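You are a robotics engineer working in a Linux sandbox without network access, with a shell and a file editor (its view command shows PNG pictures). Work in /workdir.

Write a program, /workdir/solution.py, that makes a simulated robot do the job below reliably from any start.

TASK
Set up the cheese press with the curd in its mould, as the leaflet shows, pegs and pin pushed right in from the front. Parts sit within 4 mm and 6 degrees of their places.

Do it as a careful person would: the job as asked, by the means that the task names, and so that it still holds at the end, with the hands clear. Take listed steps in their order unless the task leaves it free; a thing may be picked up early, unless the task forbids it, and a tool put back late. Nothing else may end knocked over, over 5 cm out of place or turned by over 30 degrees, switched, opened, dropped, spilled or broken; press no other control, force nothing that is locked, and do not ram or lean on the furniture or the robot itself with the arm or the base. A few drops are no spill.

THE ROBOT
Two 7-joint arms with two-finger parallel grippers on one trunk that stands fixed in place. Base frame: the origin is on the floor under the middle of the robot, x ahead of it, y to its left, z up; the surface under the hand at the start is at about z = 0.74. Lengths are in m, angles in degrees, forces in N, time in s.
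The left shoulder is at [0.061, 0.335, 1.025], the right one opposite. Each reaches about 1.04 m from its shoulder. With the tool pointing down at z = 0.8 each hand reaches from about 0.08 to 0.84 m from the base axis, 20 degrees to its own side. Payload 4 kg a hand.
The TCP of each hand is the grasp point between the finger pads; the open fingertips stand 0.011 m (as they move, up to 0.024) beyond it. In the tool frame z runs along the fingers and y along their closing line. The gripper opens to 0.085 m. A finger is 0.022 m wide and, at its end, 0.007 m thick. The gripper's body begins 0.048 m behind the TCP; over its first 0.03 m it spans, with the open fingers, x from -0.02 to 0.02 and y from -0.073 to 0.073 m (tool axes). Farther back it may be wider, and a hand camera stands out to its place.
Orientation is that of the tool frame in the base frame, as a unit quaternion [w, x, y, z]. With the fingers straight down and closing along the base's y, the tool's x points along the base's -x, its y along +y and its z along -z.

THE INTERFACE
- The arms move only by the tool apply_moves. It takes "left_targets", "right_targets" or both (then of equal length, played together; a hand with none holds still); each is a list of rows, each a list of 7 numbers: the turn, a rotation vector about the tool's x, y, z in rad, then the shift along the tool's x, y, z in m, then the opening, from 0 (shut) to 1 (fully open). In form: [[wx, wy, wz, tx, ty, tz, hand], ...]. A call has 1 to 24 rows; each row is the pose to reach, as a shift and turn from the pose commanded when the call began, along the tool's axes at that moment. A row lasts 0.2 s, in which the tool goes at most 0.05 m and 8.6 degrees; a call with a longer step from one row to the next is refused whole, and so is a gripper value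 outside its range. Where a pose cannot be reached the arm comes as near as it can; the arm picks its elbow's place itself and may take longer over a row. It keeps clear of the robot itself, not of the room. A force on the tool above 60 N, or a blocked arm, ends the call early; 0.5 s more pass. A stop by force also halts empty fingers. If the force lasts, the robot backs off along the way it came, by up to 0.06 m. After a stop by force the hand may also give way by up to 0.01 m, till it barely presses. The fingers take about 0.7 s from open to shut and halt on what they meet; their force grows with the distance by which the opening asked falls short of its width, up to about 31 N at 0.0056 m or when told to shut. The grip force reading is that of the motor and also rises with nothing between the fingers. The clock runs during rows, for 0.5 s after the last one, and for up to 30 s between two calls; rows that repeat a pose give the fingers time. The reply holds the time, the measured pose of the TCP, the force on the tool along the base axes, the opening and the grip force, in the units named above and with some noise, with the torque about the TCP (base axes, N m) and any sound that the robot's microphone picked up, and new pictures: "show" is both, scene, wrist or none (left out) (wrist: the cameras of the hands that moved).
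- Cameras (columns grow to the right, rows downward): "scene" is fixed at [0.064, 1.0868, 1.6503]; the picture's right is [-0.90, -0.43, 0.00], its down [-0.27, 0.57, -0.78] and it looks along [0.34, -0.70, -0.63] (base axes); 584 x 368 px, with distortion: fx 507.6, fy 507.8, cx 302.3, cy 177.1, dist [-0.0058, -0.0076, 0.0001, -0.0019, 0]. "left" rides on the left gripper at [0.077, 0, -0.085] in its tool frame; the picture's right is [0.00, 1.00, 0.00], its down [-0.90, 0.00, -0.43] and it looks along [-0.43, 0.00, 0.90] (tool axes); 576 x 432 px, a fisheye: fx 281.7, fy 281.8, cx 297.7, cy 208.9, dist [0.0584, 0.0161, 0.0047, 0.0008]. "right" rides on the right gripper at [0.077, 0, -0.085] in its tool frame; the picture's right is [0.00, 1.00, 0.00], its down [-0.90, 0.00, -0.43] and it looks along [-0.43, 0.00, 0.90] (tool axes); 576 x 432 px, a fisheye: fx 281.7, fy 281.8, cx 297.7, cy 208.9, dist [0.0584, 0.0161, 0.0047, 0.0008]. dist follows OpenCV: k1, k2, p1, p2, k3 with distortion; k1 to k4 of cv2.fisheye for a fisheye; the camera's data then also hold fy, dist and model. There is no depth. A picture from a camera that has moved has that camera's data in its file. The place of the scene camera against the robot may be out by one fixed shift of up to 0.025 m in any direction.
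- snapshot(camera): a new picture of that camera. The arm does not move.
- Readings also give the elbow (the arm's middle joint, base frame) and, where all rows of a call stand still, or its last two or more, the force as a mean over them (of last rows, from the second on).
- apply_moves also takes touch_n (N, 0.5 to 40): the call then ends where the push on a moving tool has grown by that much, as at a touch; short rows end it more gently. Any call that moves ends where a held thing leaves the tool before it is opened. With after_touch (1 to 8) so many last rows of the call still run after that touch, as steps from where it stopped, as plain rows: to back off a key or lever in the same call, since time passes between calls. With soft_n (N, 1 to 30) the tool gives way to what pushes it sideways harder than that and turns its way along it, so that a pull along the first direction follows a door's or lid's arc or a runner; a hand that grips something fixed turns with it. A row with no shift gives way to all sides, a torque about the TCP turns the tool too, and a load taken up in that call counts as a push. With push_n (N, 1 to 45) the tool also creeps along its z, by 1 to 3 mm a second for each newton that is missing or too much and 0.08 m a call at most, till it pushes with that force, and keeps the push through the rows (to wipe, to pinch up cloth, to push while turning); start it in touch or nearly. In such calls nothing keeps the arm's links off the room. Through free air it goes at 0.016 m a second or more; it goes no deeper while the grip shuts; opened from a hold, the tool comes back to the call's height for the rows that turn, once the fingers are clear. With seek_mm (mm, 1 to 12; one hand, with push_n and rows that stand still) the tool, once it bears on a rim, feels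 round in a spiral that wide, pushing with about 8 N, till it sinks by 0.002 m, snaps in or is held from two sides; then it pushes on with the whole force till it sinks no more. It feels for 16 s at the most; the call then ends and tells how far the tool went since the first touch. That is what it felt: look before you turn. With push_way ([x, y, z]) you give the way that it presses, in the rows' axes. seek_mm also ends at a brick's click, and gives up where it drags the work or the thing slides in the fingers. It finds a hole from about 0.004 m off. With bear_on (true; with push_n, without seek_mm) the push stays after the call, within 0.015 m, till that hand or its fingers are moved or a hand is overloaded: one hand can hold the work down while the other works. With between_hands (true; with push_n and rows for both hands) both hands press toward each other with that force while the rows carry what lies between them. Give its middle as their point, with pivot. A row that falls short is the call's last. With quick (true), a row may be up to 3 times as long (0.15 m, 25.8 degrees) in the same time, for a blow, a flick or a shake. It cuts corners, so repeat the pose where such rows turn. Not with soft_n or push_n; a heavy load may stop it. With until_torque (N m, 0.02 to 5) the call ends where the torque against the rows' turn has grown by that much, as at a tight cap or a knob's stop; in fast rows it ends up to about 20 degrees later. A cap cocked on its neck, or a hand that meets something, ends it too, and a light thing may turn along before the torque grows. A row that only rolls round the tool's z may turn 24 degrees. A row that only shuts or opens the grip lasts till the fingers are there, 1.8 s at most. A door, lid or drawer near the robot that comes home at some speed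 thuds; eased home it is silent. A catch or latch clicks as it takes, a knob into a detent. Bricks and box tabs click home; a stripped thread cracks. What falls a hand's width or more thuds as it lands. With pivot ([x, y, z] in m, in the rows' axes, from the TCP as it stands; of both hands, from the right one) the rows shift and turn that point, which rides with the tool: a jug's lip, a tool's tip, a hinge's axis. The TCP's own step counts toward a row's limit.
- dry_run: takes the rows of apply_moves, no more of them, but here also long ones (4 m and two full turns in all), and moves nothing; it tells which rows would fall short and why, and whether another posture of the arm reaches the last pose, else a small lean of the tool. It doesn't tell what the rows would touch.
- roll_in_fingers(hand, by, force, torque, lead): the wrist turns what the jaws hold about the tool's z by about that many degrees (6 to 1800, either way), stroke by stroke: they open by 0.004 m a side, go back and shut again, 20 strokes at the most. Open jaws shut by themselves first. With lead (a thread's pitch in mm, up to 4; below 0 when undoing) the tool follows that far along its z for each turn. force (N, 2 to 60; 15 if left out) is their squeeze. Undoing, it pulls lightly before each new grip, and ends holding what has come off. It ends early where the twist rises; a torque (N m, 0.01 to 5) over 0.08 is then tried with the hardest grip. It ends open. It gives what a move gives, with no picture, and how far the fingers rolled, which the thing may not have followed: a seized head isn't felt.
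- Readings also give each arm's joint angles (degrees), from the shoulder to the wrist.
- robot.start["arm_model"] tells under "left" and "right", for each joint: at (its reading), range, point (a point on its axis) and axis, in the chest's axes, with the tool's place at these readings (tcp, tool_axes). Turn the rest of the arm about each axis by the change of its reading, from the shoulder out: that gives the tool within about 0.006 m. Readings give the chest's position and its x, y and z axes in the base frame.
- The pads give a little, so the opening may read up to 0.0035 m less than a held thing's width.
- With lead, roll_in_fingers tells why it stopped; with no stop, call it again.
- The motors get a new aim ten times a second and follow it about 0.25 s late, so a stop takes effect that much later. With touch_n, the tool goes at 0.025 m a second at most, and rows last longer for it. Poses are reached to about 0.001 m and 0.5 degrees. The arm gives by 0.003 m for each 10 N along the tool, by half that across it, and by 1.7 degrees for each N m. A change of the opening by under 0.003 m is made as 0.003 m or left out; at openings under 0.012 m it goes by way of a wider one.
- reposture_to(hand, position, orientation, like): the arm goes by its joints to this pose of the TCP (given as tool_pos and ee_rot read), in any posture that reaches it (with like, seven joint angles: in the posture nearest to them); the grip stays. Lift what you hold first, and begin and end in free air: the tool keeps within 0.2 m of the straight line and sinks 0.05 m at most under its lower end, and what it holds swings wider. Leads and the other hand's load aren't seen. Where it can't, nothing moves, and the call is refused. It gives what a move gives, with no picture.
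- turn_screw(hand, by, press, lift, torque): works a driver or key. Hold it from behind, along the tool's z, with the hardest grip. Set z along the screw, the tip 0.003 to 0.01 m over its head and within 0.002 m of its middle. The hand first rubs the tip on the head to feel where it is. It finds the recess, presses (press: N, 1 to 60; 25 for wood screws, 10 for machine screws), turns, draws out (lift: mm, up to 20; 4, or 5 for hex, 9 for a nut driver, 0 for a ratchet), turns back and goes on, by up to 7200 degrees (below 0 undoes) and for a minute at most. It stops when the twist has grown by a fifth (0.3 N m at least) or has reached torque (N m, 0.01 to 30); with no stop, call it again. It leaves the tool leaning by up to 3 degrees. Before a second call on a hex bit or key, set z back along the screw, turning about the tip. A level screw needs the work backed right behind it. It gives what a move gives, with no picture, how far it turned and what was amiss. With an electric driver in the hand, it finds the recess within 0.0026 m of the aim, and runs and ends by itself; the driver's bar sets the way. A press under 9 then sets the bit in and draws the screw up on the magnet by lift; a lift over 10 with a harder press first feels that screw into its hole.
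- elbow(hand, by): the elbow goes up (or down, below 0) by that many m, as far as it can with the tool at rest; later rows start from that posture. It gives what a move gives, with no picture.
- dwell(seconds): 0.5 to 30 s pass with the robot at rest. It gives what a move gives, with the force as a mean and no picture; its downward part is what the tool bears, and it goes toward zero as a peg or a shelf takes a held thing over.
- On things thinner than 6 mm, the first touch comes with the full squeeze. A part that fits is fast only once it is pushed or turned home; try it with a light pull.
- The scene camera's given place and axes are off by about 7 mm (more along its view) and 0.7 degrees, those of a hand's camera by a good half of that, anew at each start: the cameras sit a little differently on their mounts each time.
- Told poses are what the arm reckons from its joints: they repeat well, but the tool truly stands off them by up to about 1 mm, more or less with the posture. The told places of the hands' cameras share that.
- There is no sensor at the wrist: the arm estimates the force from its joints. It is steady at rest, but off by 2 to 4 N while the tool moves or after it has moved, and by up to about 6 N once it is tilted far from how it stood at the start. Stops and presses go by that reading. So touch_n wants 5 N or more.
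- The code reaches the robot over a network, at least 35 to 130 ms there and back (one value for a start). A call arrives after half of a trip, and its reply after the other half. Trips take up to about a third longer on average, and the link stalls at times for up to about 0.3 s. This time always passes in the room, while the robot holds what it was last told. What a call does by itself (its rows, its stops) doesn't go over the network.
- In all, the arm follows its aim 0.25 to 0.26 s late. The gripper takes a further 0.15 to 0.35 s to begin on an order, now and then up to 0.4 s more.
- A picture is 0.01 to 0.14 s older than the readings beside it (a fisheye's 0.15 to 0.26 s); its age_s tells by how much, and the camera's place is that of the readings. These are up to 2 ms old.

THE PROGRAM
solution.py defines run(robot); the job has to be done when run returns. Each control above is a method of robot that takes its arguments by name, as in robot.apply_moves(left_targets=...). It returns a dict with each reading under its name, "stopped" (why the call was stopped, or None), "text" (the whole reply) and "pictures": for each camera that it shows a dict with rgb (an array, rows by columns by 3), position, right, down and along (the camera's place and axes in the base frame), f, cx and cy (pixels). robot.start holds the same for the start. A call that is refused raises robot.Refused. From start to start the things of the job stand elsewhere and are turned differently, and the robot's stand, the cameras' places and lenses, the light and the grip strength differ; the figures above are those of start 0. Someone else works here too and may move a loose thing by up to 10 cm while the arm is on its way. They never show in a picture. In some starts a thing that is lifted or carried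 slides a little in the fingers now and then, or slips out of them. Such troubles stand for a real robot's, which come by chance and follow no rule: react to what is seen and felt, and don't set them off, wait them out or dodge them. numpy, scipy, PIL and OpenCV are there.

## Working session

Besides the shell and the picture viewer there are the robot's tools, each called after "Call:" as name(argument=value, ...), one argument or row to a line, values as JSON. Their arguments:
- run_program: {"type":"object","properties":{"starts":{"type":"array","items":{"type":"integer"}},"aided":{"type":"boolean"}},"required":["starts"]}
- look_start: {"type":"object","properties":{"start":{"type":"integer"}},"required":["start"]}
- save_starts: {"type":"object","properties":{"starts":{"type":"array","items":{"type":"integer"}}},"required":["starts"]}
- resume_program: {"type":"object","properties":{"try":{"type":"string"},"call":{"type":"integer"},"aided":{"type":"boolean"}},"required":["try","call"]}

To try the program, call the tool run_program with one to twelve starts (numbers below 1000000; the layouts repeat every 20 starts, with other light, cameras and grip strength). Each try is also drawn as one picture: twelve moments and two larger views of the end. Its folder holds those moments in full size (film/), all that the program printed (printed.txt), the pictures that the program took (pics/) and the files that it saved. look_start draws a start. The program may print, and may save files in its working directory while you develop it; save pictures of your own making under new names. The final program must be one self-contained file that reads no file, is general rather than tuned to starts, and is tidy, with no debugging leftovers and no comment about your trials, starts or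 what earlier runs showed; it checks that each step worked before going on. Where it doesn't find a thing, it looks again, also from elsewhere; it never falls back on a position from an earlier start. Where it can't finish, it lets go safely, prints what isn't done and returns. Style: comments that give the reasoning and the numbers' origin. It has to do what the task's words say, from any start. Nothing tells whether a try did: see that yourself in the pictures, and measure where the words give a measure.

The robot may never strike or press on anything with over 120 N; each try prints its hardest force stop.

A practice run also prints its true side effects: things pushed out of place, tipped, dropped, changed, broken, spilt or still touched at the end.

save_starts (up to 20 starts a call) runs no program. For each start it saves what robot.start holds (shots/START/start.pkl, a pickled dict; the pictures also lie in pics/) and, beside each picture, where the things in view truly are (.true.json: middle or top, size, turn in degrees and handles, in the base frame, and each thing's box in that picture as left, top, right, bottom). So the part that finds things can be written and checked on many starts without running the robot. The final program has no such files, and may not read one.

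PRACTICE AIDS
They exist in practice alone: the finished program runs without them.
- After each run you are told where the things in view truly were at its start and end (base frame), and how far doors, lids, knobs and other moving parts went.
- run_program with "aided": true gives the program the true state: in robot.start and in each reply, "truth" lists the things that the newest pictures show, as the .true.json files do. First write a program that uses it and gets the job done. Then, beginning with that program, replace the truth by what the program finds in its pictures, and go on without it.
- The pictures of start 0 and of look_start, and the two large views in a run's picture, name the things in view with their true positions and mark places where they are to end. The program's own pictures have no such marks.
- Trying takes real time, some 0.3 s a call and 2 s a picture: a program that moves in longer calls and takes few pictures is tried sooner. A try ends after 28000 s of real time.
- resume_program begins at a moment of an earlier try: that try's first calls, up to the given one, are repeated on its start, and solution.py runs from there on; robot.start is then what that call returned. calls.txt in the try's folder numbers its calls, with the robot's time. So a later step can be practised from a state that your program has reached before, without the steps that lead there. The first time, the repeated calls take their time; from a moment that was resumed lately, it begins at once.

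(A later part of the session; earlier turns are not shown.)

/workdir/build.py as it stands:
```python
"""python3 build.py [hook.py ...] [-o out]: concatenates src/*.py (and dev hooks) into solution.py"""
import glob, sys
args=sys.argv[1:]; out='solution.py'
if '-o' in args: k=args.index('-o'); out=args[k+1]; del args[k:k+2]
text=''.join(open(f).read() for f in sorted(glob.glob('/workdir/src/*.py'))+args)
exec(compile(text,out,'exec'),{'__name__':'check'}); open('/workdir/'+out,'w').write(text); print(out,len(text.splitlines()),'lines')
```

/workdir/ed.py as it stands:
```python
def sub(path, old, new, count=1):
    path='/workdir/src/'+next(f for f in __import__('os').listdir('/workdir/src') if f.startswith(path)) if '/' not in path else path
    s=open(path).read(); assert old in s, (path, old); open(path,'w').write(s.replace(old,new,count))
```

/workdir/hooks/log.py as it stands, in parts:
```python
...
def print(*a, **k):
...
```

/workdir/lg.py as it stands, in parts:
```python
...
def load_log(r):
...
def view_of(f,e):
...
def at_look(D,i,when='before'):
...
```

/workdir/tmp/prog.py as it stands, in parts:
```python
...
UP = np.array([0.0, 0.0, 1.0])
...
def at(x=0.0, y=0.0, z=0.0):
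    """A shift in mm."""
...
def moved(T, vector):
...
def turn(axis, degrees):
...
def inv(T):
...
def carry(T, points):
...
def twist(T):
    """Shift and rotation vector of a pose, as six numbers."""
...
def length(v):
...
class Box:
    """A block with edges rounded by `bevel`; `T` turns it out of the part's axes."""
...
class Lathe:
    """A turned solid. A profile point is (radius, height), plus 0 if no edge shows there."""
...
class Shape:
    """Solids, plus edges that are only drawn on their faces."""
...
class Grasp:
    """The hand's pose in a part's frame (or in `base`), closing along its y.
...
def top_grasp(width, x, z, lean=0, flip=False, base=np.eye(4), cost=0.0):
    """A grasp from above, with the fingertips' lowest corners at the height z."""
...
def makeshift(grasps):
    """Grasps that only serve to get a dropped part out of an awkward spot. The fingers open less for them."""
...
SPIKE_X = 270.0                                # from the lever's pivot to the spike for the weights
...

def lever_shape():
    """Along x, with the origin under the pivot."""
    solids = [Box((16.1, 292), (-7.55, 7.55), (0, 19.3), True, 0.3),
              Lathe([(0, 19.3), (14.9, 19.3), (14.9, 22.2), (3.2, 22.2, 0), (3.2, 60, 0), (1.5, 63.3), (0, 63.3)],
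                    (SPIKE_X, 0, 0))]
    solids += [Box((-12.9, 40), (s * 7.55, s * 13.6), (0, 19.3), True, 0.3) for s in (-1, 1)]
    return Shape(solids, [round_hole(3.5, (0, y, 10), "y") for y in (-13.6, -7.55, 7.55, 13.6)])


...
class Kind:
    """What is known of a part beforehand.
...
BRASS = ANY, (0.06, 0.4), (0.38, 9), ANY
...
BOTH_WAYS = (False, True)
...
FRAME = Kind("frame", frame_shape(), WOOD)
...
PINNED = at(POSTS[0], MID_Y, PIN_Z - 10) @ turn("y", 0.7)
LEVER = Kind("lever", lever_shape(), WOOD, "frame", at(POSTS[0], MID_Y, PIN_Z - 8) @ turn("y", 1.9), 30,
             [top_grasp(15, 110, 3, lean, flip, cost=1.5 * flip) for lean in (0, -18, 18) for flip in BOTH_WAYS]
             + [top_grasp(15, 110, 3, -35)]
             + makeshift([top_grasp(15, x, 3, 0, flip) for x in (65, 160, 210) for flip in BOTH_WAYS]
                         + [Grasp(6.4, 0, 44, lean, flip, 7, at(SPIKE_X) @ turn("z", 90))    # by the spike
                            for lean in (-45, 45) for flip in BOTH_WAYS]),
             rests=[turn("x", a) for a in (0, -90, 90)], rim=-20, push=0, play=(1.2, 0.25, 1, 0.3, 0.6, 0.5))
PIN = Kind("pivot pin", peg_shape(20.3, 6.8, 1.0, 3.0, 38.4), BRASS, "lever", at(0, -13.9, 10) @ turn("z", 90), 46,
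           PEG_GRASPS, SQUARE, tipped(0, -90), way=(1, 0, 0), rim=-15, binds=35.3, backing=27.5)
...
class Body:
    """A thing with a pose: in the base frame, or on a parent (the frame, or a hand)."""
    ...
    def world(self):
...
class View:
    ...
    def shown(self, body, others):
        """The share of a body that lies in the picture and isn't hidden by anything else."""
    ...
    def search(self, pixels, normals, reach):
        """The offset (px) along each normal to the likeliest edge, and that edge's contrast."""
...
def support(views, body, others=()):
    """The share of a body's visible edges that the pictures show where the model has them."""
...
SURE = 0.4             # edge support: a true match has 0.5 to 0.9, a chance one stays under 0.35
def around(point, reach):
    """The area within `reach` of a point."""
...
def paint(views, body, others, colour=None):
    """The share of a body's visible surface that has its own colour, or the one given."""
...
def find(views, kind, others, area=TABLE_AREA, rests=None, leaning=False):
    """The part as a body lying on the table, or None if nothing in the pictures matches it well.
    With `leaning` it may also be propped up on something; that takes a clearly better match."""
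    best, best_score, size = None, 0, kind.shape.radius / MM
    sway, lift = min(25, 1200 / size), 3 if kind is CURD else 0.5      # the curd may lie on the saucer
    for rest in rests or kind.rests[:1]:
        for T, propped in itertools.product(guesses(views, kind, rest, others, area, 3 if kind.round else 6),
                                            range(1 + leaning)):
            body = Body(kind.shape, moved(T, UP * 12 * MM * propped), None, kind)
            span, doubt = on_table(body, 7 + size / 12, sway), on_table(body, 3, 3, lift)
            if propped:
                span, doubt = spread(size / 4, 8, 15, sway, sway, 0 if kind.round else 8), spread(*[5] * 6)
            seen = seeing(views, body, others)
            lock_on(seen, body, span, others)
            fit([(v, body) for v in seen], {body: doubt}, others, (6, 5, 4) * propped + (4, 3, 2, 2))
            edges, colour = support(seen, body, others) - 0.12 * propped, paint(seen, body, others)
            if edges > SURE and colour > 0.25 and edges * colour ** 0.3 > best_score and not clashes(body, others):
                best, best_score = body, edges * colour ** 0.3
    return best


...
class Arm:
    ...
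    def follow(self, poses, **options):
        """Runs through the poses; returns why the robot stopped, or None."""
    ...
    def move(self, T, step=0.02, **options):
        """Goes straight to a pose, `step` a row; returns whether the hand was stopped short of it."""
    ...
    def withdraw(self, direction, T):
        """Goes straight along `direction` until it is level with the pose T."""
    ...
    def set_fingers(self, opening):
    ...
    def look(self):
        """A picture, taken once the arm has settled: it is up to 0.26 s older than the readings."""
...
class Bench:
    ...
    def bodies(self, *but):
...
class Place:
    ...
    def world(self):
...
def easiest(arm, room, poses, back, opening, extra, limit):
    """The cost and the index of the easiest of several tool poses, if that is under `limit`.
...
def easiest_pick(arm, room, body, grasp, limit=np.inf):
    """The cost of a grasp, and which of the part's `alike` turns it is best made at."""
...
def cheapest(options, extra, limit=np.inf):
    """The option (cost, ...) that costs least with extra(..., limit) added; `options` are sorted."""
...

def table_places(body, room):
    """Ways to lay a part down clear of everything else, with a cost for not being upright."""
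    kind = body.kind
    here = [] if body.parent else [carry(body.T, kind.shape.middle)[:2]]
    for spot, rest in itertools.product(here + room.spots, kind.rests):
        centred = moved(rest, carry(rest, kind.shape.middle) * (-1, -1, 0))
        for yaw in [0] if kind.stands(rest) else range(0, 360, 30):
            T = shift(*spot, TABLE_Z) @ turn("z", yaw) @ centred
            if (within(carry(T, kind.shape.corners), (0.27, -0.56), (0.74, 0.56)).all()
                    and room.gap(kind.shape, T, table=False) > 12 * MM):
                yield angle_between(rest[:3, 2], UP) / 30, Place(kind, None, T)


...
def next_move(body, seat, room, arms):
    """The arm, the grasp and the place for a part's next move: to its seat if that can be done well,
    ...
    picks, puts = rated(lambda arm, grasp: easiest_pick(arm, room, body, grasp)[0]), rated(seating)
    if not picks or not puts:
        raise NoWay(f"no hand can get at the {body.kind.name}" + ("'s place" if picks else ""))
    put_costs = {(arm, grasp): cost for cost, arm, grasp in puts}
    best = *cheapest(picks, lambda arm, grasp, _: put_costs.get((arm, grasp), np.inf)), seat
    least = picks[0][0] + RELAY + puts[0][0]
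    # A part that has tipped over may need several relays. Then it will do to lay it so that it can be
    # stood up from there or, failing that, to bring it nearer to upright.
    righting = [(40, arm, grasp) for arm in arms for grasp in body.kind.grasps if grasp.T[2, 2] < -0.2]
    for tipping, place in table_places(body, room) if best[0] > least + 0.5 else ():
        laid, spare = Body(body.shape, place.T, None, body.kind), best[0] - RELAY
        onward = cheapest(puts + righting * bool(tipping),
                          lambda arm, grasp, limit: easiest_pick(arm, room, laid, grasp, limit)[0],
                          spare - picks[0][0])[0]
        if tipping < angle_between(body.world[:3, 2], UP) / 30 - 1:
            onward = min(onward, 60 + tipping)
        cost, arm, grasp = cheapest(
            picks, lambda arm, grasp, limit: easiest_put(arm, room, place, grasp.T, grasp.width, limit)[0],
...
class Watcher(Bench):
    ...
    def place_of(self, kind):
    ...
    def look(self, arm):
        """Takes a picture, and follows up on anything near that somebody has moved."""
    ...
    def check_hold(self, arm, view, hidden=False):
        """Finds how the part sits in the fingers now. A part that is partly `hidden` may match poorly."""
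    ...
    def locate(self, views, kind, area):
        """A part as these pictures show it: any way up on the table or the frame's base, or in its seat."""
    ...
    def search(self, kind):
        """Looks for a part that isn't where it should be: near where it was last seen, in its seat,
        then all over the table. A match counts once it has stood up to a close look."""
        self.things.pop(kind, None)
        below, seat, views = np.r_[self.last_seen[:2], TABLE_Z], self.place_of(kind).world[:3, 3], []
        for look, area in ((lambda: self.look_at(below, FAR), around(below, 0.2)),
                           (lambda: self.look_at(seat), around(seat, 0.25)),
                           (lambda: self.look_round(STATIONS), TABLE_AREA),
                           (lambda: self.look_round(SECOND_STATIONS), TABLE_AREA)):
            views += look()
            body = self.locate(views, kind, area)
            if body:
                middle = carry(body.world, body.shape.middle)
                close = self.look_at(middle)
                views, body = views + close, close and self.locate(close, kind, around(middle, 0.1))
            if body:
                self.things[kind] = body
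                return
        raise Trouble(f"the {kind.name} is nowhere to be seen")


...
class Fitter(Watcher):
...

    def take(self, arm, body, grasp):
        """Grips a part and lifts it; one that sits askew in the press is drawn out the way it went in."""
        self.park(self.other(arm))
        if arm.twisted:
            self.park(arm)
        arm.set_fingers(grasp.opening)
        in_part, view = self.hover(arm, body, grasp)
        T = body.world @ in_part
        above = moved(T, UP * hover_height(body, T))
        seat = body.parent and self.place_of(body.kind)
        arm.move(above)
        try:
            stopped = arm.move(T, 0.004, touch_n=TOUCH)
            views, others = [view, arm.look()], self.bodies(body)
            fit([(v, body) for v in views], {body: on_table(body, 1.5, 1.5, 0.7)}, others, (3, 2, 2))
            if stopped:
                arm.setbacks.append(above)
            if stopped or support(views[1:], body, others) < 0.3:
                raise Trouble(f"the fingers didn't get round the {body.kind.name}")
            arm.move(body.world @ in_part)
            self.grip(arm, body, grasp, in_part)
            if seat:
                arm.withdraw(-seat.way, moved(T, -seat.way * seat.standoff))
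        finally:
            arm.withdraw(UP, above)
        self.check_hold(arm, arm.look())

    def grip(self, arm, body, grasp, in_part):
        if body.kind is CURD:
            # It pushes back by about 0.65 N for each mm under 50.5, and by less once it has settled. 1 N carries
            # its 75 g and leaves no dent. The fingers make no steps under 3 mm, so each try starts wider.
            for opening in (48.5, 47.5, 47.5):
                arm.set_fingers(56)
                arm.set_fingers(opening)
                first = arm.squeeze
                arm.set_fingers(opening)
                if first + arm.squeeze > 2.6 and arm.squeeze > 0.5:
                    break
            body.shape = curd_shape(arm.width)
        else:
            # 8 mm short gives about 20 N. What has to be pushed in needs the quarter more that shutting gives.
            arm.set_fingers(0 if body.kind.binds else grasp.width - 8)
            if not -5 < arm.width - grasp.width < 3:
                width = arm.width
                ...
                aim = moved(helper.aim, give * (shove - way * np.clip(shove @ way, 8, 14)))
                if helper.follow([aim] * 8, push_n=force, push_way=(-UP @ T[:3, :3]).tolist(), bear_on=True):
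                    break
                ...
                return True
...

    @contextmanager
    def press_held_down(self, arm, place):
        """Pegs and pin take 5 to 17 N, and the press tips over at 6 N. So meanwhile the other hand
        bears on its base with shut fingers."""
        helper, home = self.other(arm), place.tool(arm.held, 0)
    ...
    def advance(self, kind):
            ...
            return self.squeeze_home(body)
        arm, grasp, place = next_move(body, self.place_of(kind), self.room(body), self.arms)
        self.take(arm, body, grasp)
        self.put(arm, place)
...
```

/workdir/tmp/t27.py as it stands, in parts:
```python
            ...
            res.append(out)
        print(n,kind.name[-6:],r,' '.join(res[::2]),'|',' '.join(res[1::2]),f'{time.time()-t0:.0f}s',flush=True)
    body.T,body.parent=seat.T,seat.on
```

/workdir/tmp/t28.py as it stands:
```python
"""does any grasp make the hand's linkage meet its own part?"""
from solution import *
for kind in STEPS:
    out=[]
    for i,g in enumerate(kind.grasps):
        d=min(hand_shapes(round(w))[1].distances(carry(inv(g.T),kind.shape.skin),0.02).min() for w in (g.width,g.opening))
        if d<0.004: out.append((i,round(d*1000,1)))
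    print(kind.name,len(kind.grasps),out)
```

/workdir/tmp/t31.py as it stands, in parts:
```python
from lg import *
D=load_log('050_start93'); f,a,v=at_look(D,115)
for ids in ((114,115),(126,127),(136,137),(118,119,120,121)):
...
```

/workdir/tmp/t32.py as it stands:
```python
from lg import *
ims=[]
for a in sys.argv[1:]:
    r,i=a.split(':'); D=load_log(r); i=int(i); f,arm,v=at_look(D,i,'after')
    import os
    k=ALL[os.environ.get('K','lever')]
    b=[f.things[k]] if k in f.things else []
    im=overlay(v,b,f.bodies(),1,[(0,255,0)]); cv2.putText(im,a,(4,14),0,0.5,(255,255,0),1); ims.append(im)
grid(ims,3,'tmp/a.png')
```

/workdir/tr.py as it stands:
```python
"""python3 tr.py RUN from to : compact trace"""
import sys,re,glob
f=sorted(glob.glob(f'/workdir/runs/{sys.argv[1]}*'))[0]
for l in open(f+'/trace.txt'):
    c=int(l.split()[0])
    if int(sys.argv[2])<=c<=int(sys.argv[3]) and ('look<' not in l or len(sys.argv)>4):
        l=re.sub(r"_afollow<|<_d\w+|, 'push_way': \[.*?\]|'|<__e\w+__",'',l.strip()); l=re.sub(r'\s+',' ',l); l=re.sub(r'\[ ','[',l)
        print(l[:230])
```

```bash
cd /workdir && export OMP_NUM_THREADS=1 OPENBLAS_NUM_THREADS=1 PYTHONPATH=$PYTHONPATH:/workdir:/workdir/tmp && cat > tmp/e8.py <<'E'
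from ed import sub
sub('b','''def lever_shape():
    """Along x, with the origin under the pivot."""
    solids = [Box((16.1, 292), (-7.55, 7.55), (0, 19.3), True, 0.3),
              Lathe([(0, 19.3), (14.9, 19.3), (14.9, 22.2), (3.2, 22.2, 0), (3.2, 60, 0), (1.5, 63.3), (0, 63.3)],
                    (SPIKE_X, 0, 0))]
''','''SPIKE = Shape([Lathe([(0, 19.3), (14.9, 19.3), (14.9, 22.2), (3.2, 22.2, 0), (3.2, 60, 0), (1.5, 63.3), (0, 63.3)],
                     (SPIKE_X, 0, 0))])


def lever_shape():
    """Along x, with the origin under the pivot."""
    solids = [Box((16.1, 292), (-7.55, 7.55), (0, 19.3), True, 0.3), *SPIKE.solids]
''')
sub('b','''LEVER = Kind("lever"''','''BEAM = at(z=9.65)                              # the middle line of its beam
LEVER = Kind("lever"''')
sub('b','''             + makeshift([top_grasp(15, x, 3, 0, flip) for x in (65, 160, 210) for flip in BOTH_WAYS]
                         + [Grasp(6.4, 0, 44, lean, flip, 7, at(SPIKE_X) @ turn("z", 90))    # by the spike
                            for lean in (-45, 45) for flip in BOTH_WAYS]),
             rests=[turn("x", a) for a in (0, -90, 90)], rim=-20, push=0, play=(1.2, 0.25, 1, 0.3, 0.6, 0.5))
''','''             + makeshift([top_grasp(width, x, -4.5, 0, flip, BEAM @ turn("x", roll)) for flip in BOTH_WAYS
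                          for width, roll in ((15, 0), (19.3, -90), (19.3, 90), (15, 180)) for x in (75, 130, 190)]),
             # It may lie on either side, or upside down on its spike. Let go at 125 degrees, it falls on its side.
             rests=[turn("x", a) for a in (0, -71, 71, -88, 88, -125, 125)] + [turn("y", -8.9) @ turn("x", 180)],
             rim=-20, push=0, play=(1.2, 0.25, 1, 0.3, 0.6, 0.5))
SPIKE_GRASPS = [Grasp(6.4, 0, 44, lean, flip, 7, at(SPIKE_X) @ turn("z", 90))
                for lean in (-60, -45, 45, 60) for flip in BOTH_WAYS]
''')
sub('d','''            if edges > SURE and colour > 0.25''','''            if kind is LEVER and rests:                # only its spike tells which way up it lies
                colour = min(colour, paint(seen, Body(SPIKE, parent=body), [body, *others], BRASS))
            if edges > SURE and colour > 0.25''')
sub('g','''def table_places(body, room):''','''def rolling(T, grasp):
    """The tool poses that roll the lever from its side, at T, so far that it falls upright."""
    roll = np.degrees(np.arctan2(T[2, 1], T[2, 2]))
    return [T @ BEAM @ turn("x", -roll * share) @ inv(BEAM) @ grasp.T for share in np.linspace(0, 0.85, 16)]


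def easiest_roll(body, room, arms):
    """The arm and the grasp for that."""
    def cost(arm, grasp, limit):
        poses = rolling(body.world, grasp)[5::5]
        return (easiest_pick(arm, room, body, grasp, limit)[0]
                + max(easiest(arm, room, T[None], UP * 0.05, grasp.opening, 0, limit)[0] for T in poses))

    return cheapest([(0, arm, grasp) for arm in arms for grasp in SPIKE_GRASPS], cost)[1:]


def table_places(body, room):''')
sub('g','''    righting = [(40, arm, grasp) for arm in arms for grasp in body.kind.grasps if grasp.T[2, 2] < -0.2]
''','''    righting = [(40, arm, grasp) for grasp in (SPIKE_GRASPS if body.kind is LEVER else body.kind.grasps)
                for arm in arms if grasp.T[2, 2] < -0.2]
''')
sub('h','''                views, body = views + close, close and self.locate(close, kind, around(middle, 0.1))
            if body:
                self.things[kind] = body
                return
''','''                views += close
                body = self.locate(views[-4:], kind, around(middle, 0.1))
                if body and support(close, body, self.bodies()) > 0.35:
                    self.things[kind] = body
                    return
''')
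sub('h','''    def take(self, arm, body, grasp):
        """Grips a part and lifts it; one that sits askew in the press is drawn out the way it went in."""
        self.park''','''    @contextmanager
    def gripping(self, arm, body, grasp):
        """Comes down on a part and grips it; afterwards the hand rises again."""
        self.park''')
sub('h','''        seat = body.parent and self.place_of(body.kind)
        arm.move(above)''','''        arm.move(above)''')
sub('h','''            if seat:
                arm.withdraw(-seat.way, moved(T, -seat.way * seat.standoff))
        finally:
            arm.withdraw(UP, above)
        self.check_hold(arm, arm.look())
''','''            yield
        finally:
            arm.withdraw(UP, above)

    def take(self, arm, body, grasp):
        """Lifts a part; one that sits askew in the press is drawn out the way it went in."""
        seat = body.parent and self.place_of(body.kind)
        with self.gripping(arm, body, grasp):
            if seat:
                arm.withdraw(-seat.way, moved(arm.aim, -seat.way * seat.standoff))
        self.check_hold(arm, arm.look())

    def roll_upright(self, arm, body, grasp):
        """For a lever on its side. It would swing down if it were lifted by the spike, so it is rolled over."""
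        with self.gripping(arm, body, grasp):
            arm.follow(rolling(body.world, grasp))
            arm.set_fingers(grasp.opening)
            self.last_seen, arm.held = carry(body.world, body.shape.middle), None
        self.search(body.kind)
''')
sub('h','''            finally:
                arm.withdraw(-place.way, outside)
        self.confirm''','''                if abs(arm.aim[2, 1]) > 0.4:           # one finger is under the part, and would tip it back
                    arm.move(arm.aim @ at(z=-20), 0.006)
            finally:
                arm.withdraw(-place.way, outside)
        self.confirm''')
sub('h','''        arm, grasp, place = next_move(body, self.place_of(kind), self.room(body), self.arms)
''','''        if kind is LEVER and abs(body.world[2, 1]) > 0.7:
            arm, grasp = easiest_roll(body, self.room(body), self.arms)
            if arm:
                return self.roll_upright(arm, body, grasp)
        arm, grasp, place = next_move(body, self.place_of(kind), self.room(body), self.arms)
''')
E
python3 tmp/e8.py; python3 build.py && python3 tmp/t28.py | grep lever; cat > tmp/t33.py <<'E'
from lg import *
for r,i in (('051_start82',148),('051_start87',102),('051_start92',152),('051_start93',107),('051_start95',162),('051_start96',133),('050_start93',114)):
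    D=load_log(r); f,a,v=at_look(D,i+3); f.things.pop(LEVER,None); V=[view_of(f,D['log'][k]) for k in range(i,i+4)]; t0=time.time()
    b=f.locate(V,LEVER,around(np.array([0.35,-0.08]),0.22)); f.things[LEVER]=b
    print(r[-2:],f"{np.degrees(np.arctan2(b.T[2,1],b.T[2,2])):4.0f}:{support(V[2:],b,f.bodies()):.2f}",carry(b.world,b.shape.middle),f'{time.time()-t0:.0f}s',end=' ')
    room=f.room(b)
    for hop in range(4):
        if abs(b.world[2,1])>0.7:
            arm,g=easiest_roll(b,room,f.arms)
            if arm: print('roll',arm.side,SPIKE_GRASPS.index(g),end=' '); break
        try: arm,g,place=next_move(b,f.place_of(LEVER),room,f.arms)
        except NoWay as e: print(e,end=' '); break
        print(arm.side,LEVER.grasps.index(g),'seat' if place.on else (place.T[:2,3],round(np.degrees(np.arctan2(place.T[2,1],place.T[2,2])))),end=' ')
        if place.on: break
        b.T=place.T
    print(f'{time.time()-t0:.0f}s',flush=True)
E
python3 tmp/t33.py
```

```text
solution.py 1999 lines
lever 31 []
82   71:0.65 [ 0.3316 -0.1784  0.7622] 28s right 24 (array([ 0.3405, -0.3284]), 88) roll right 3 43s
87  176:0.66 [0.2766 0.0502 0.7391] 28s right 18 (array([ 0.6138, -0.4673]), -125) right 13 (array([ 0.6016, -0.4396]), -88) right 13 (array([ 0.6016, -0.4396]), -88) right 13 (array([ 0.6016, -0.4396]), -88) 78s
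92  -71:0.67 [ 0.3069 -0.0145  0.7618] 28s roll left 4 28sTraceback (most recent call last):
  File "/workdir/tmp/t33.py", line 5, in <module>
    print(r[-2:],f"{np.degrees(np.arctan2(b.T[2,1],b.T[2,2])):4.0f}:{support(V[2:],b,f.bodies()):.2f}",carry(b.world,b.shape.middle),f'{time.time()-t0:.0f}s',end=' ')
                                          ^^^
AttributeError: 'NoneType' object has no attribute 'T'
```

```bash
cd /workdir && export OMP_NUM_THREADS=1 OPENBLAS_NUM_THREADS=1 PYTHONPATH=$PYTHONPATH:/workdir:/workdir/tmp && grep -A30 '^\[pivot' runs/051_start96/story.txt | tr '\n' ' ' | cut -c1-1500; echo; python3 lg.py 051_start96 | tail -2 | cut -c1-900; python3 tmp/t32.py 051_start96:143 051_start96:151 051_start96:157 051_start96:158 051_start96:162 051_start96:164
```

```text
[pivot pin c609 L144] r11 DROP[ 364.8 -230.5  810.2] Trying again: the right arm was stopped on its way: the held thing left the tool. L147hold(0 0 0 0 0 0)0.02 Trying again: the pivot pin has slipped out of the fingers. SEARCH@L148 found[ 376.4 -314.   783.9]tilt115 r20 Trying again: the right hand can't get at the pivot pin. l1 Trying again: the pivot pin is no longer where it was. SEARCH@L154 found[ 386.6 -308.5  766.9]tilt15 l0 in-NOT:6.2 L165SLID(0 0.4 -4.3 0 0 -0.2)0.56 in-NOT:10.0 in-NOT:10.0 L169hold(0 0.3 0 -0.6 0 -0.2)0.41 in-NOT:12.6 L170hold(0 0.3 0 -0.6 0 -0.2)0.39 L171hold(0.1 0.3 0 -0.2 0 -0.2)0.36 in-NOT:11.6 Trying again: the lever doesn't go in. L172SLID(-0.3 0.5 -1.9 -0.6 0.2 -0.3)0.49 L174SLID(0.3 -0.8 6.5 -0.3 -0.1 0.4)0.63 in:1.8 seen(-0.8 -0.6 0.6 0 0 -0.5)0.75/0.47 l4 L181hold(0 -0.1 1.1 -0.2 0.5 0.1)0.43 in-NOT:3.8 L182hold(0.1 -0.1 1.1 -0.2 0.5 0.1)0.42 L183SLID(-1.4 0 -0.4 0.1 6.5 0)0.54 in-NOT:11.6 L185hold(0 0 0.8 0.4 0.4 0)0.34 in-NOT:4.3 L186hold(-0.1 0 0.6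 0.3 0.3 0)0.33 L187SLID(-0.3 0 1.3 0.2 7.6 0)0.67 in-NOT:8.3 L189SLID(-0.4 0 -0.2 0.3 2.7 0)0.62 in-NOT:3.4 Trying again: the lever doesn't go in.  [end call 767 1545s] 

lever: 129r@557:hover 130r@560:take 131r@564:take 132r@568:set_down 133r@571:look_at 134r@575:look_at 135l@581:look_at 136l@584:look_at 137l@589:hover 138l@592:take 139l@596:take 140l@601:sight 141l@603:sight 142l@606:sight 143l@609:confirm 
pivot pin: 144r@616:hover 145r@619:take 146r@623:take 147r@627:set_down 148r@631:look_at 149r@634:look_at 150r@637:look_at 151r@640:look_at 152r@644:hover 153l@651:hover 154r@657:look_at 155r@660:look_at 156r@663:look_at 157r@666:look_at 158l@673:hover 159l@676:take 160l@681:take 161l@683:sight 162l@685:sight 163l@688:sight 164l@691:sight 165l@694:sight 166l@697:sight 167l@700:sight 168l@703:sight 169l@706:sight 170l@709:sight 171l@712:sight 172l@714:set_down 173l@717:sight 174l@721:sight 175l@724:confirm 176l@727:hover 177l@730:take 178l@734:take 179l@737:sight 180l@739:sight 181l@742:sight 182l@745:sight 183l@748:sight 184l@751:sight 185l@754:sight 186l@757:sight 187l@760:sight 188l@763:sight 189l@766:sight 
```

View /workdir/tmp/a.png

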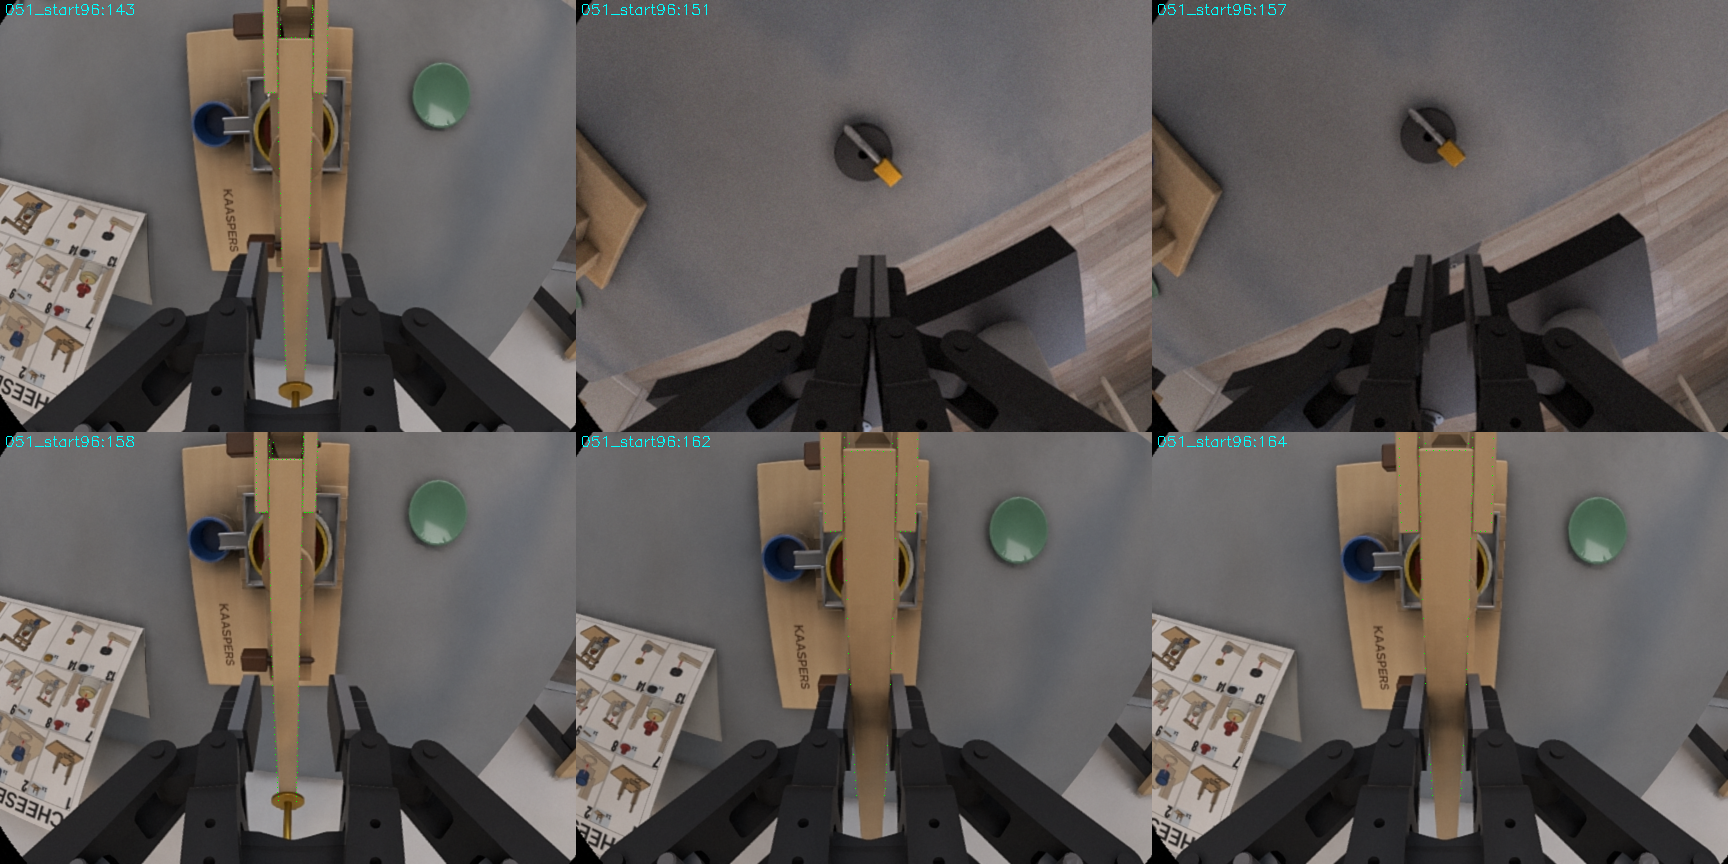

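```bash
cd /workdir && export OMP_NUM_THREADS=1 OPENBLAS_NUM_THREADS=1 PYTHONPATH=$PYTHONPATH:/workdir:/workdir/tmp && cat > tmp/t34.py <<'E'
from lg import *
np.set_printoptions(precision=1)
D=load_log('051_start96'); S=[1e3]*3+[57.3]*3
F0=D['log'][143]['after']['things']['frame'][0]
for i in range(140,166):
    e=D['log'][i]; t=e['after']['things']; f,a,v=at_look(D,i,'after'); L=f.things[LEVER]
    seat=t['frame'][0]@LEVER.seat
    print(i,e['who'][:12],'frame',twist(inv(F0)@t['frame'][0])*S,'lever',twist(inv(seat)@L.world)*S,f"{support([v],f.things[FRAME],f.bodies()):.2f} {support([v],L,f.bodies()):.2f} shown {v.shown(L,f.bodies()):.2f}")
E
python3 tmp/t34.py; python3 tr.py 051_start96 601 607;  python3 tr.py 051_start96 683 697
```

```text
140 sight<bring< frame [ 0.3  0.3  0.1 -0.  -0.   0.1] lever [ 0.1  1.2 41.2 -0.2 -0.3 -0.1] 0.65 0.59 shown 0.50
141 sight<line_u frame [ 0.1 -0.1 -0.   0.   0.   0. ] lever [-0.1 -0.2 30.8  0.1  0.1  0.4] 0.70 0.58 shown 0.50
142 sight<slide_ frame [-0.2 -0.  -0.  -0.  -0.   0. ] lever [ 0.8  0.4  2.  -0.5 -0.5 -0.4] 0.68 0.54 shown 0.50
143 confirm<put< frame [0. 0. 0. 0. 0. 0.] lever [ 0.5  0.1 -0.  -0.   0.1 -0.2] 0.67 0.74 shown 0.70
144 hover<take<_ frame [0. 0. 0. 0. 0. 0.] lever [ 0.5  0.1 -0.  -0.   0.1 -0.2] 0.00 0.00 shown 0.00
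145 take<_dtake< frame [0. 0. 0. 0. 0. 0.] lever [ 0.5  0.1 -0.  -0.   0.1 -0.2] 0.00 0.00 shown 0.00
146 take<_dtake< frame [0. 0. 0. 0. 0. 0.] lever [ 0.5  0.1 -0.  -0.   0.1 -0.2] 0.00 0.00 shown 0.00
147 set_down<adv frame [0. 0. 0. 0. 0. 0.] lever [ 0.5  0.1 -0.  -0.   0.1 -0.2] 0.00 0.00 shown 0.00
148 look_at<<lam frame [0. 0. 0. 0. 0. 0.] lever [ 0.5  0.1 -0.  -0.   0.1 -0.2] 0.26 0.00 shown 0.00
149 look_at<<lam frame [ 0.8  2.4  0.5 -0.  -0.   0. ] lever [ 0.3  0.1  0.  -0.   0.1 -0.3] 0.64 0.71 shown 0.13
150 look_at<sear frame [ 0.8  2.4  0.5 -0.  -0.   0. ] lever [ 0.3  0.1  0.  -0.   0.1 -0.3] 0.09 0.00 shown 0.00
151 look_at<sear frame [ 2.7  7.3 -0.3  0.  -0.   0.4] lever [ 0.3  0.1  0.  -0.   0.1 -0.3] 0.71 0.00 shown 0.00
152 hover<take<_ frame [ 2.7  7.3 -0.3  0.  -0.   0.4] lever [ 0.3  0.1  0.  -0.   0.1 -0.3] 0.00 0.00 shown 0.00
153 hover<take<_ frame [ 2.7  7.3 -0.3  0.  -0.   0.4] lever [ 0.3  0.1  0.  -0.   0.1 -0.3] 0.51 0.00 shown 0.00
154 look_at<<lam frame [ 2.7  7.3 -0.3  0.  -0.   0.4] lever [ 0.3  0.1  0.  -0.   0.1 -0.3] 0.27 0.00 shown 0.00
155 look_at<<lam frame [ 2.1  5.6 -0.8  0.  -0.   0.4] lever [ 3.6  0.2 -4.8 -0.  -4.1 -0.2] 0.57 0.38 shown 0.00
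156 look_at<sear frame [ 2.1  5.6 -0.8  0.  -0.   0.4] lever [ 3.6  0.2 -4.8 -0.  -4.1 -0.2] 0.32 0.00 shown 0.00
157 look_at<sear frame [2.4 6.1 0.  0.  0.  0.4] lever [ 3.6  0.2 -4.8 -0.  -4.1 -0.2] 0.65 0.00 shown 0.00
158 hover<take<_ frame [-0.4  0.3  0.1 -0.  -0.  -0.1] lever [ 2.3  0.1 -5.  -0.  -3.9 -0.3] 0.69 0.58 shown 0.75
159 take<_dtake< frame [-0.4  0.3  0.1 -0.  -0.  -0.1] lever [ 2.4  0.2 -5.  -0.  -3.9 -0.3] 0.64 0.48 shown 0.57
160 take<_dtake< frame [-0.4  0.3  0.1 -0.  -0.  -0.1] lever [ 2.   0.1 40.6 -0.1 -3.8 -0.5] 0.66 0.47 shown 0.50
161 sight<bring< frame [ 0.2 -0.2 -0.1 -0.   0.  -0.1] lever [-0.3  0.8 42.1 -0.2 -0.2 -0.2] 0.68 0.49 shown 0.50
162 sight<line_u frame [-0.  -0.2 -0.3  0.  -0.  -0.1] lever [ 0.2 -0.  29.6  0.5 -0.1  0.4] 0.67 0.48 shown 0.50
163 sight<slide_ frame [ 0.1 -0.  -0.1  0.  -0.  -0. ] lever [0.3 0.1 6.3 0.1 0.  0.1] 0.75 0.47 shown 0.50
164 sight<line_u frame [ 0.2 -0.2 -0.2  0.   0.  -0. ] lever [-0.4 -0.1 30.   0.   0.1 -0.1] 0.71 0.45 shown 0.50
165 sight<slide_ frame [ 0.  -0.1 -0.   0.  -0.  -0. ] lever [ 1.3  0.2  9.6 -0.3 -0.2 -0. ] 0.72 0.56 shown 0.52
602 t=1103 l _dropping<move<line_up 1 [0. -1. 11.8] pos [581.3 85.2 1009.2] F [-0.6, 0.7, -2.2] w 15.3 g 22.3
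604 t=1105 l _dropping<move<line_up 1 [-0. -0.5 0.6] pos [582.1 84.8 1007.8] F [-1.2, 0.4, -1.7] w 15.3 g 21.6
605 t=1109 l _dropping<move<slide_in 15 [0.1 0.1 30. ] {touch_n: 7.0} pos [580.9 84.9 981. ] F [-1.8, 0.3, 4.7] w 15.3 g 22.1
607 t=1112 l _dropping<set_fingers<put 2 [0. 0. 0.] pos [580.9 84.8 980.9] F [0.2, -0.8, 0.9] w 24.3 g 0.0
684 t=1311 l _dropping<move<line_up 1 [-0.4 -0.5 12.6] pos [581.3 85.3 1006.1] F [0.2, 0.6, -1.1] w 15.3 g 21.5
686 t=1313 l _dropping<move<line_up 1 [0.1 -0.4 -0.3] pos [581.6 84.2 1006.2] F [-1.2, 0.0, -0.6] w 15.3 g 21.3
687 t=1317 l _dropping<move<slide_in 16 [-0. 0. 30.] {touch_n: 7.0} pos [580.6 84.8 982.4] F [-0.9, 0.1, 0.8] w 15.3 g 21.8 stopped in row 16 (left hand): the force on the tool changed by as much as was asked; the commanded pose n
689 t=1320 l _dropping<move<withdraw 4 [0.1 -0.1 -23.8] pos [581. 84.5 1006. ] F [-2.0, 0.2, -0.7] w 15.3 g 22.0
690 t=1320 l _dropping<move<line_up 1 [0.3 -0.2 0. ] pos [581.2 84.7 1006.3] F [-1.7, 0.4, -1.1] w 15.3 g 21.4
692 t=1322 l _dropping<move<line_up 1 [-1.6 0.3 -0.1] pos [583. 85.2 1006.3] F [0.3, 0.9, -1.8] w 15.3 g 21.4
693 t=1326 l _dropping<move<slide_in 16 [-0.1 0.2 30. ] {touch_n: 7.0} pos [581.6 84.9 982.3] F [0.1, -0.1, 0.8] w 15.3 g 21.4 stopped in row 16 (left hand): the force on the tool changed by as much as was asked; the commanded pos
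695 t=1329 l _dropping<move<withdraw 4 [-0. -0.1 -20. ] pos [582.5 84.5 1001.8] F [0.4, -0.9, -3.7] w 15.3 g 21.5
696 t=1330 l _dropping<move<line_up 1 [1.2 -0.3 -0. ] pos [581.2 84.1 1003. ] F [0.2, -0.3, -0.6] w 15.3 g 21.1
```

```bash
cd /workdir && export OMP_NUM_THREADS=1 OPENBLAS_NUM_THREADS=1 PYTHONPATH=$PYTHONPATH:/workdir:/workdir/tmp && cat > tmp/t35.py <<'E'
from lg import *
import collections
R=collections.defaultdict(list)
for r in ('049_start60','049_start64','049_start78','049_start79','049_start65'):
    D=load_log(r)
    for i,e in enumerate(D['log']):
        w=e['who'].split('<')[0]
        if w in('sight','push_in','confirm','squeeze_home') :
            f,a,v=at_look(D,i,'after')
            if w=='sight' and not a.held: continue
            F=f.things[FRAME]
            if length(a.hand.T[:2,3]-F.T[:2,3])>0.3: continue
            R[e['step']].append(v.shown(F,()))
            if e['step'] in('pivot pin','large weight'): R[e['step']+'-lever'].append(v.shown(f.things[LEVER],()))
for k,v in R.items(): print(k,np.percentile(v,[0,10,50,100]).round(2))
D=load_log('051_start96')
for i in range(148,158):
    f,a,v=at_look(D,i); print(i,round(v.shown(f.things[FRAME],()),2),end='; ')
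E
python3 tmp/t35.py; grep -A3 '^\[liner' runs/051_start82/story.txt | tr '\n' ' ' | cut -c1-600; python3 lg.py 051_start82 | grep ^liner | cut -c1-600
```

```text
whey cup [0.57 0.6  0.7  0.78]
drip pan [0.   0.13 0.6  0.67]
mould [0.77 0.78 0.83 0.9 ]
liner [0.73 0.8  0.89 0.95]
curd [0.67 0.74 0.83 0.92]
follower [0.72 0.72 0.89 0.93]
guide bar [0.73 0.75 0.78 0.92]
left peg [0.85 0.86 0.97 1.  ]
right peg [0.82 0.88 0.98 1.  ]
plunger [0.12 0.16 0.28 0.5 ]
lever [0.78 0.83 0.92 0.97]
pivot pin [0.22 0.82 0.92 1.  ]
pivot pin-lever [0.   0.35 0.57 0.67]
large weight [0.55 0.58 0.82 0.95]
large weight-lever [0.4  0.44 0.5  0.73]
small weight [0.57 0.58 0.8  0.98]
148 0.07; 149 0.97; 150 0.0; 151 0.15; 152 0.0; 153 0.33; 154 0.32; 155 0.88; 156 0.1; 157 0.15; [liner c115 L32] l2 DROP[722.1  28.8 998.3] Trying again: the left arm was stopped on its way: the held thing left the tool. L35hold(0.2 0 0.2 -0.1 -0.2 0)0.17 Trying again: the liner has slipped out of the fingers. SEARCH@L36 found[713.1 -32.8 772.2]tilt86 r4 Trying again: the fingers didn't get round the liner. r4 Trying again: the fingers didn't get round the liner. 
liner: 32l@119:hover 33l@122:take 34l@126:take 35l@131:set_down 36l@134:look_at 37r@139:look_at 38r@142:look_at 39r@146:hover 40r@150:take 41r@154:hover 42r@158:take 43l@166:hover 44l@169:take 45l@173:take 46l@177:sight 47l@181:sight 48l@184:confirm 49r@191:hover 50r@194:take 51r@198:take 52r@202:sight 53r@206:sight 54r@209:confirm 55l@216:hover 56l@219:take 57l@223:take 58l@227:sight 59l@229:sight 60l@233:sight 61l@236:confirm 
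```

```bash
cd /workdir && export OMP_NUM_THREADS=1 OPENBLAS_NUM_THREADS=1 PYTHONPATH=$PYTHONPATH:/workdir:/workdir/tmp && python3 tr.py 051_start82 147 160 | cut -c1-330; K=liner python3 tmp/t32.py 051_start82:39 051_start82:40 051_start82:42
```

```text
147 t=288 r _dropping<move<take 1 [0.2 -0.3 -0. ] pos [709.2 -38. 866.8] F [3.0, 1.5, 2.0] w 81.9 g 0.0
148 t=293 r _dropping<move<take 22 [-48.3 42.5 55.9] {touch_n: 7.0} pos [709.8 -37.9 782.6] F [1.7, 1.6, 3.0] w 81.9 g 0.1
149 t=294 r _dropping<move<take 1 [-2.2 1.9 2.5] {touch_n: 7.0} pos [709.4 -38.1 778.4] F [2.4, 1.5, 3.5] w 81.9 g 0.1
151 t=299 r _dropping<move<withdraw 15 [50.5 -44.6 -58. ] pos [709.2 -37.2 867.9] F [1.6, 0.7, 1.4] w 81.9 g 0.1
152 t=300 r _dropping<set_fingers<take 2 [0. 0. 0.] pos [709.3 -37.5 867.4] F [1.6, 0.4, 1.5] w 81.9 g 0.1
153 t=302 r _dropping<travel<hover 5 [-0.1 0.4 -0.5] pos [708.9 -38.5 867.3] F [1.6, 0.8, 1.7] w 81.9 g 0.0
155 t=304 r _dropping<move<take 1 [-1.8 -1.8 -0.2] pos [706.6 -37.7 866.9] F [1.3, 0.5, 1.7] w 81.9 g 0.0
156 t=309 r _dropping<move<take 22 [-48.3 42.5 55.9] {touch_n: 7.0} pos [707.1 -37.7 781.7] F [3.0, 2.0, 3.2] w 81.9 g 0.0
157 t=310 r _dropping<move<take 1 [-2.2 1.9 2.5] {touch_n: 7.0} pos [707.1 -38. 778.4] F [3.2, 1.8, 3.1] w 81.9 g 0.2
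159 t=315 r _dropping<move<withdraw 15 [50.7 -43.8 -58.3] pos [706.9 -37.7 866.8] F [2.5, 0.9, 1.7] w 81.9 g 0.1
```

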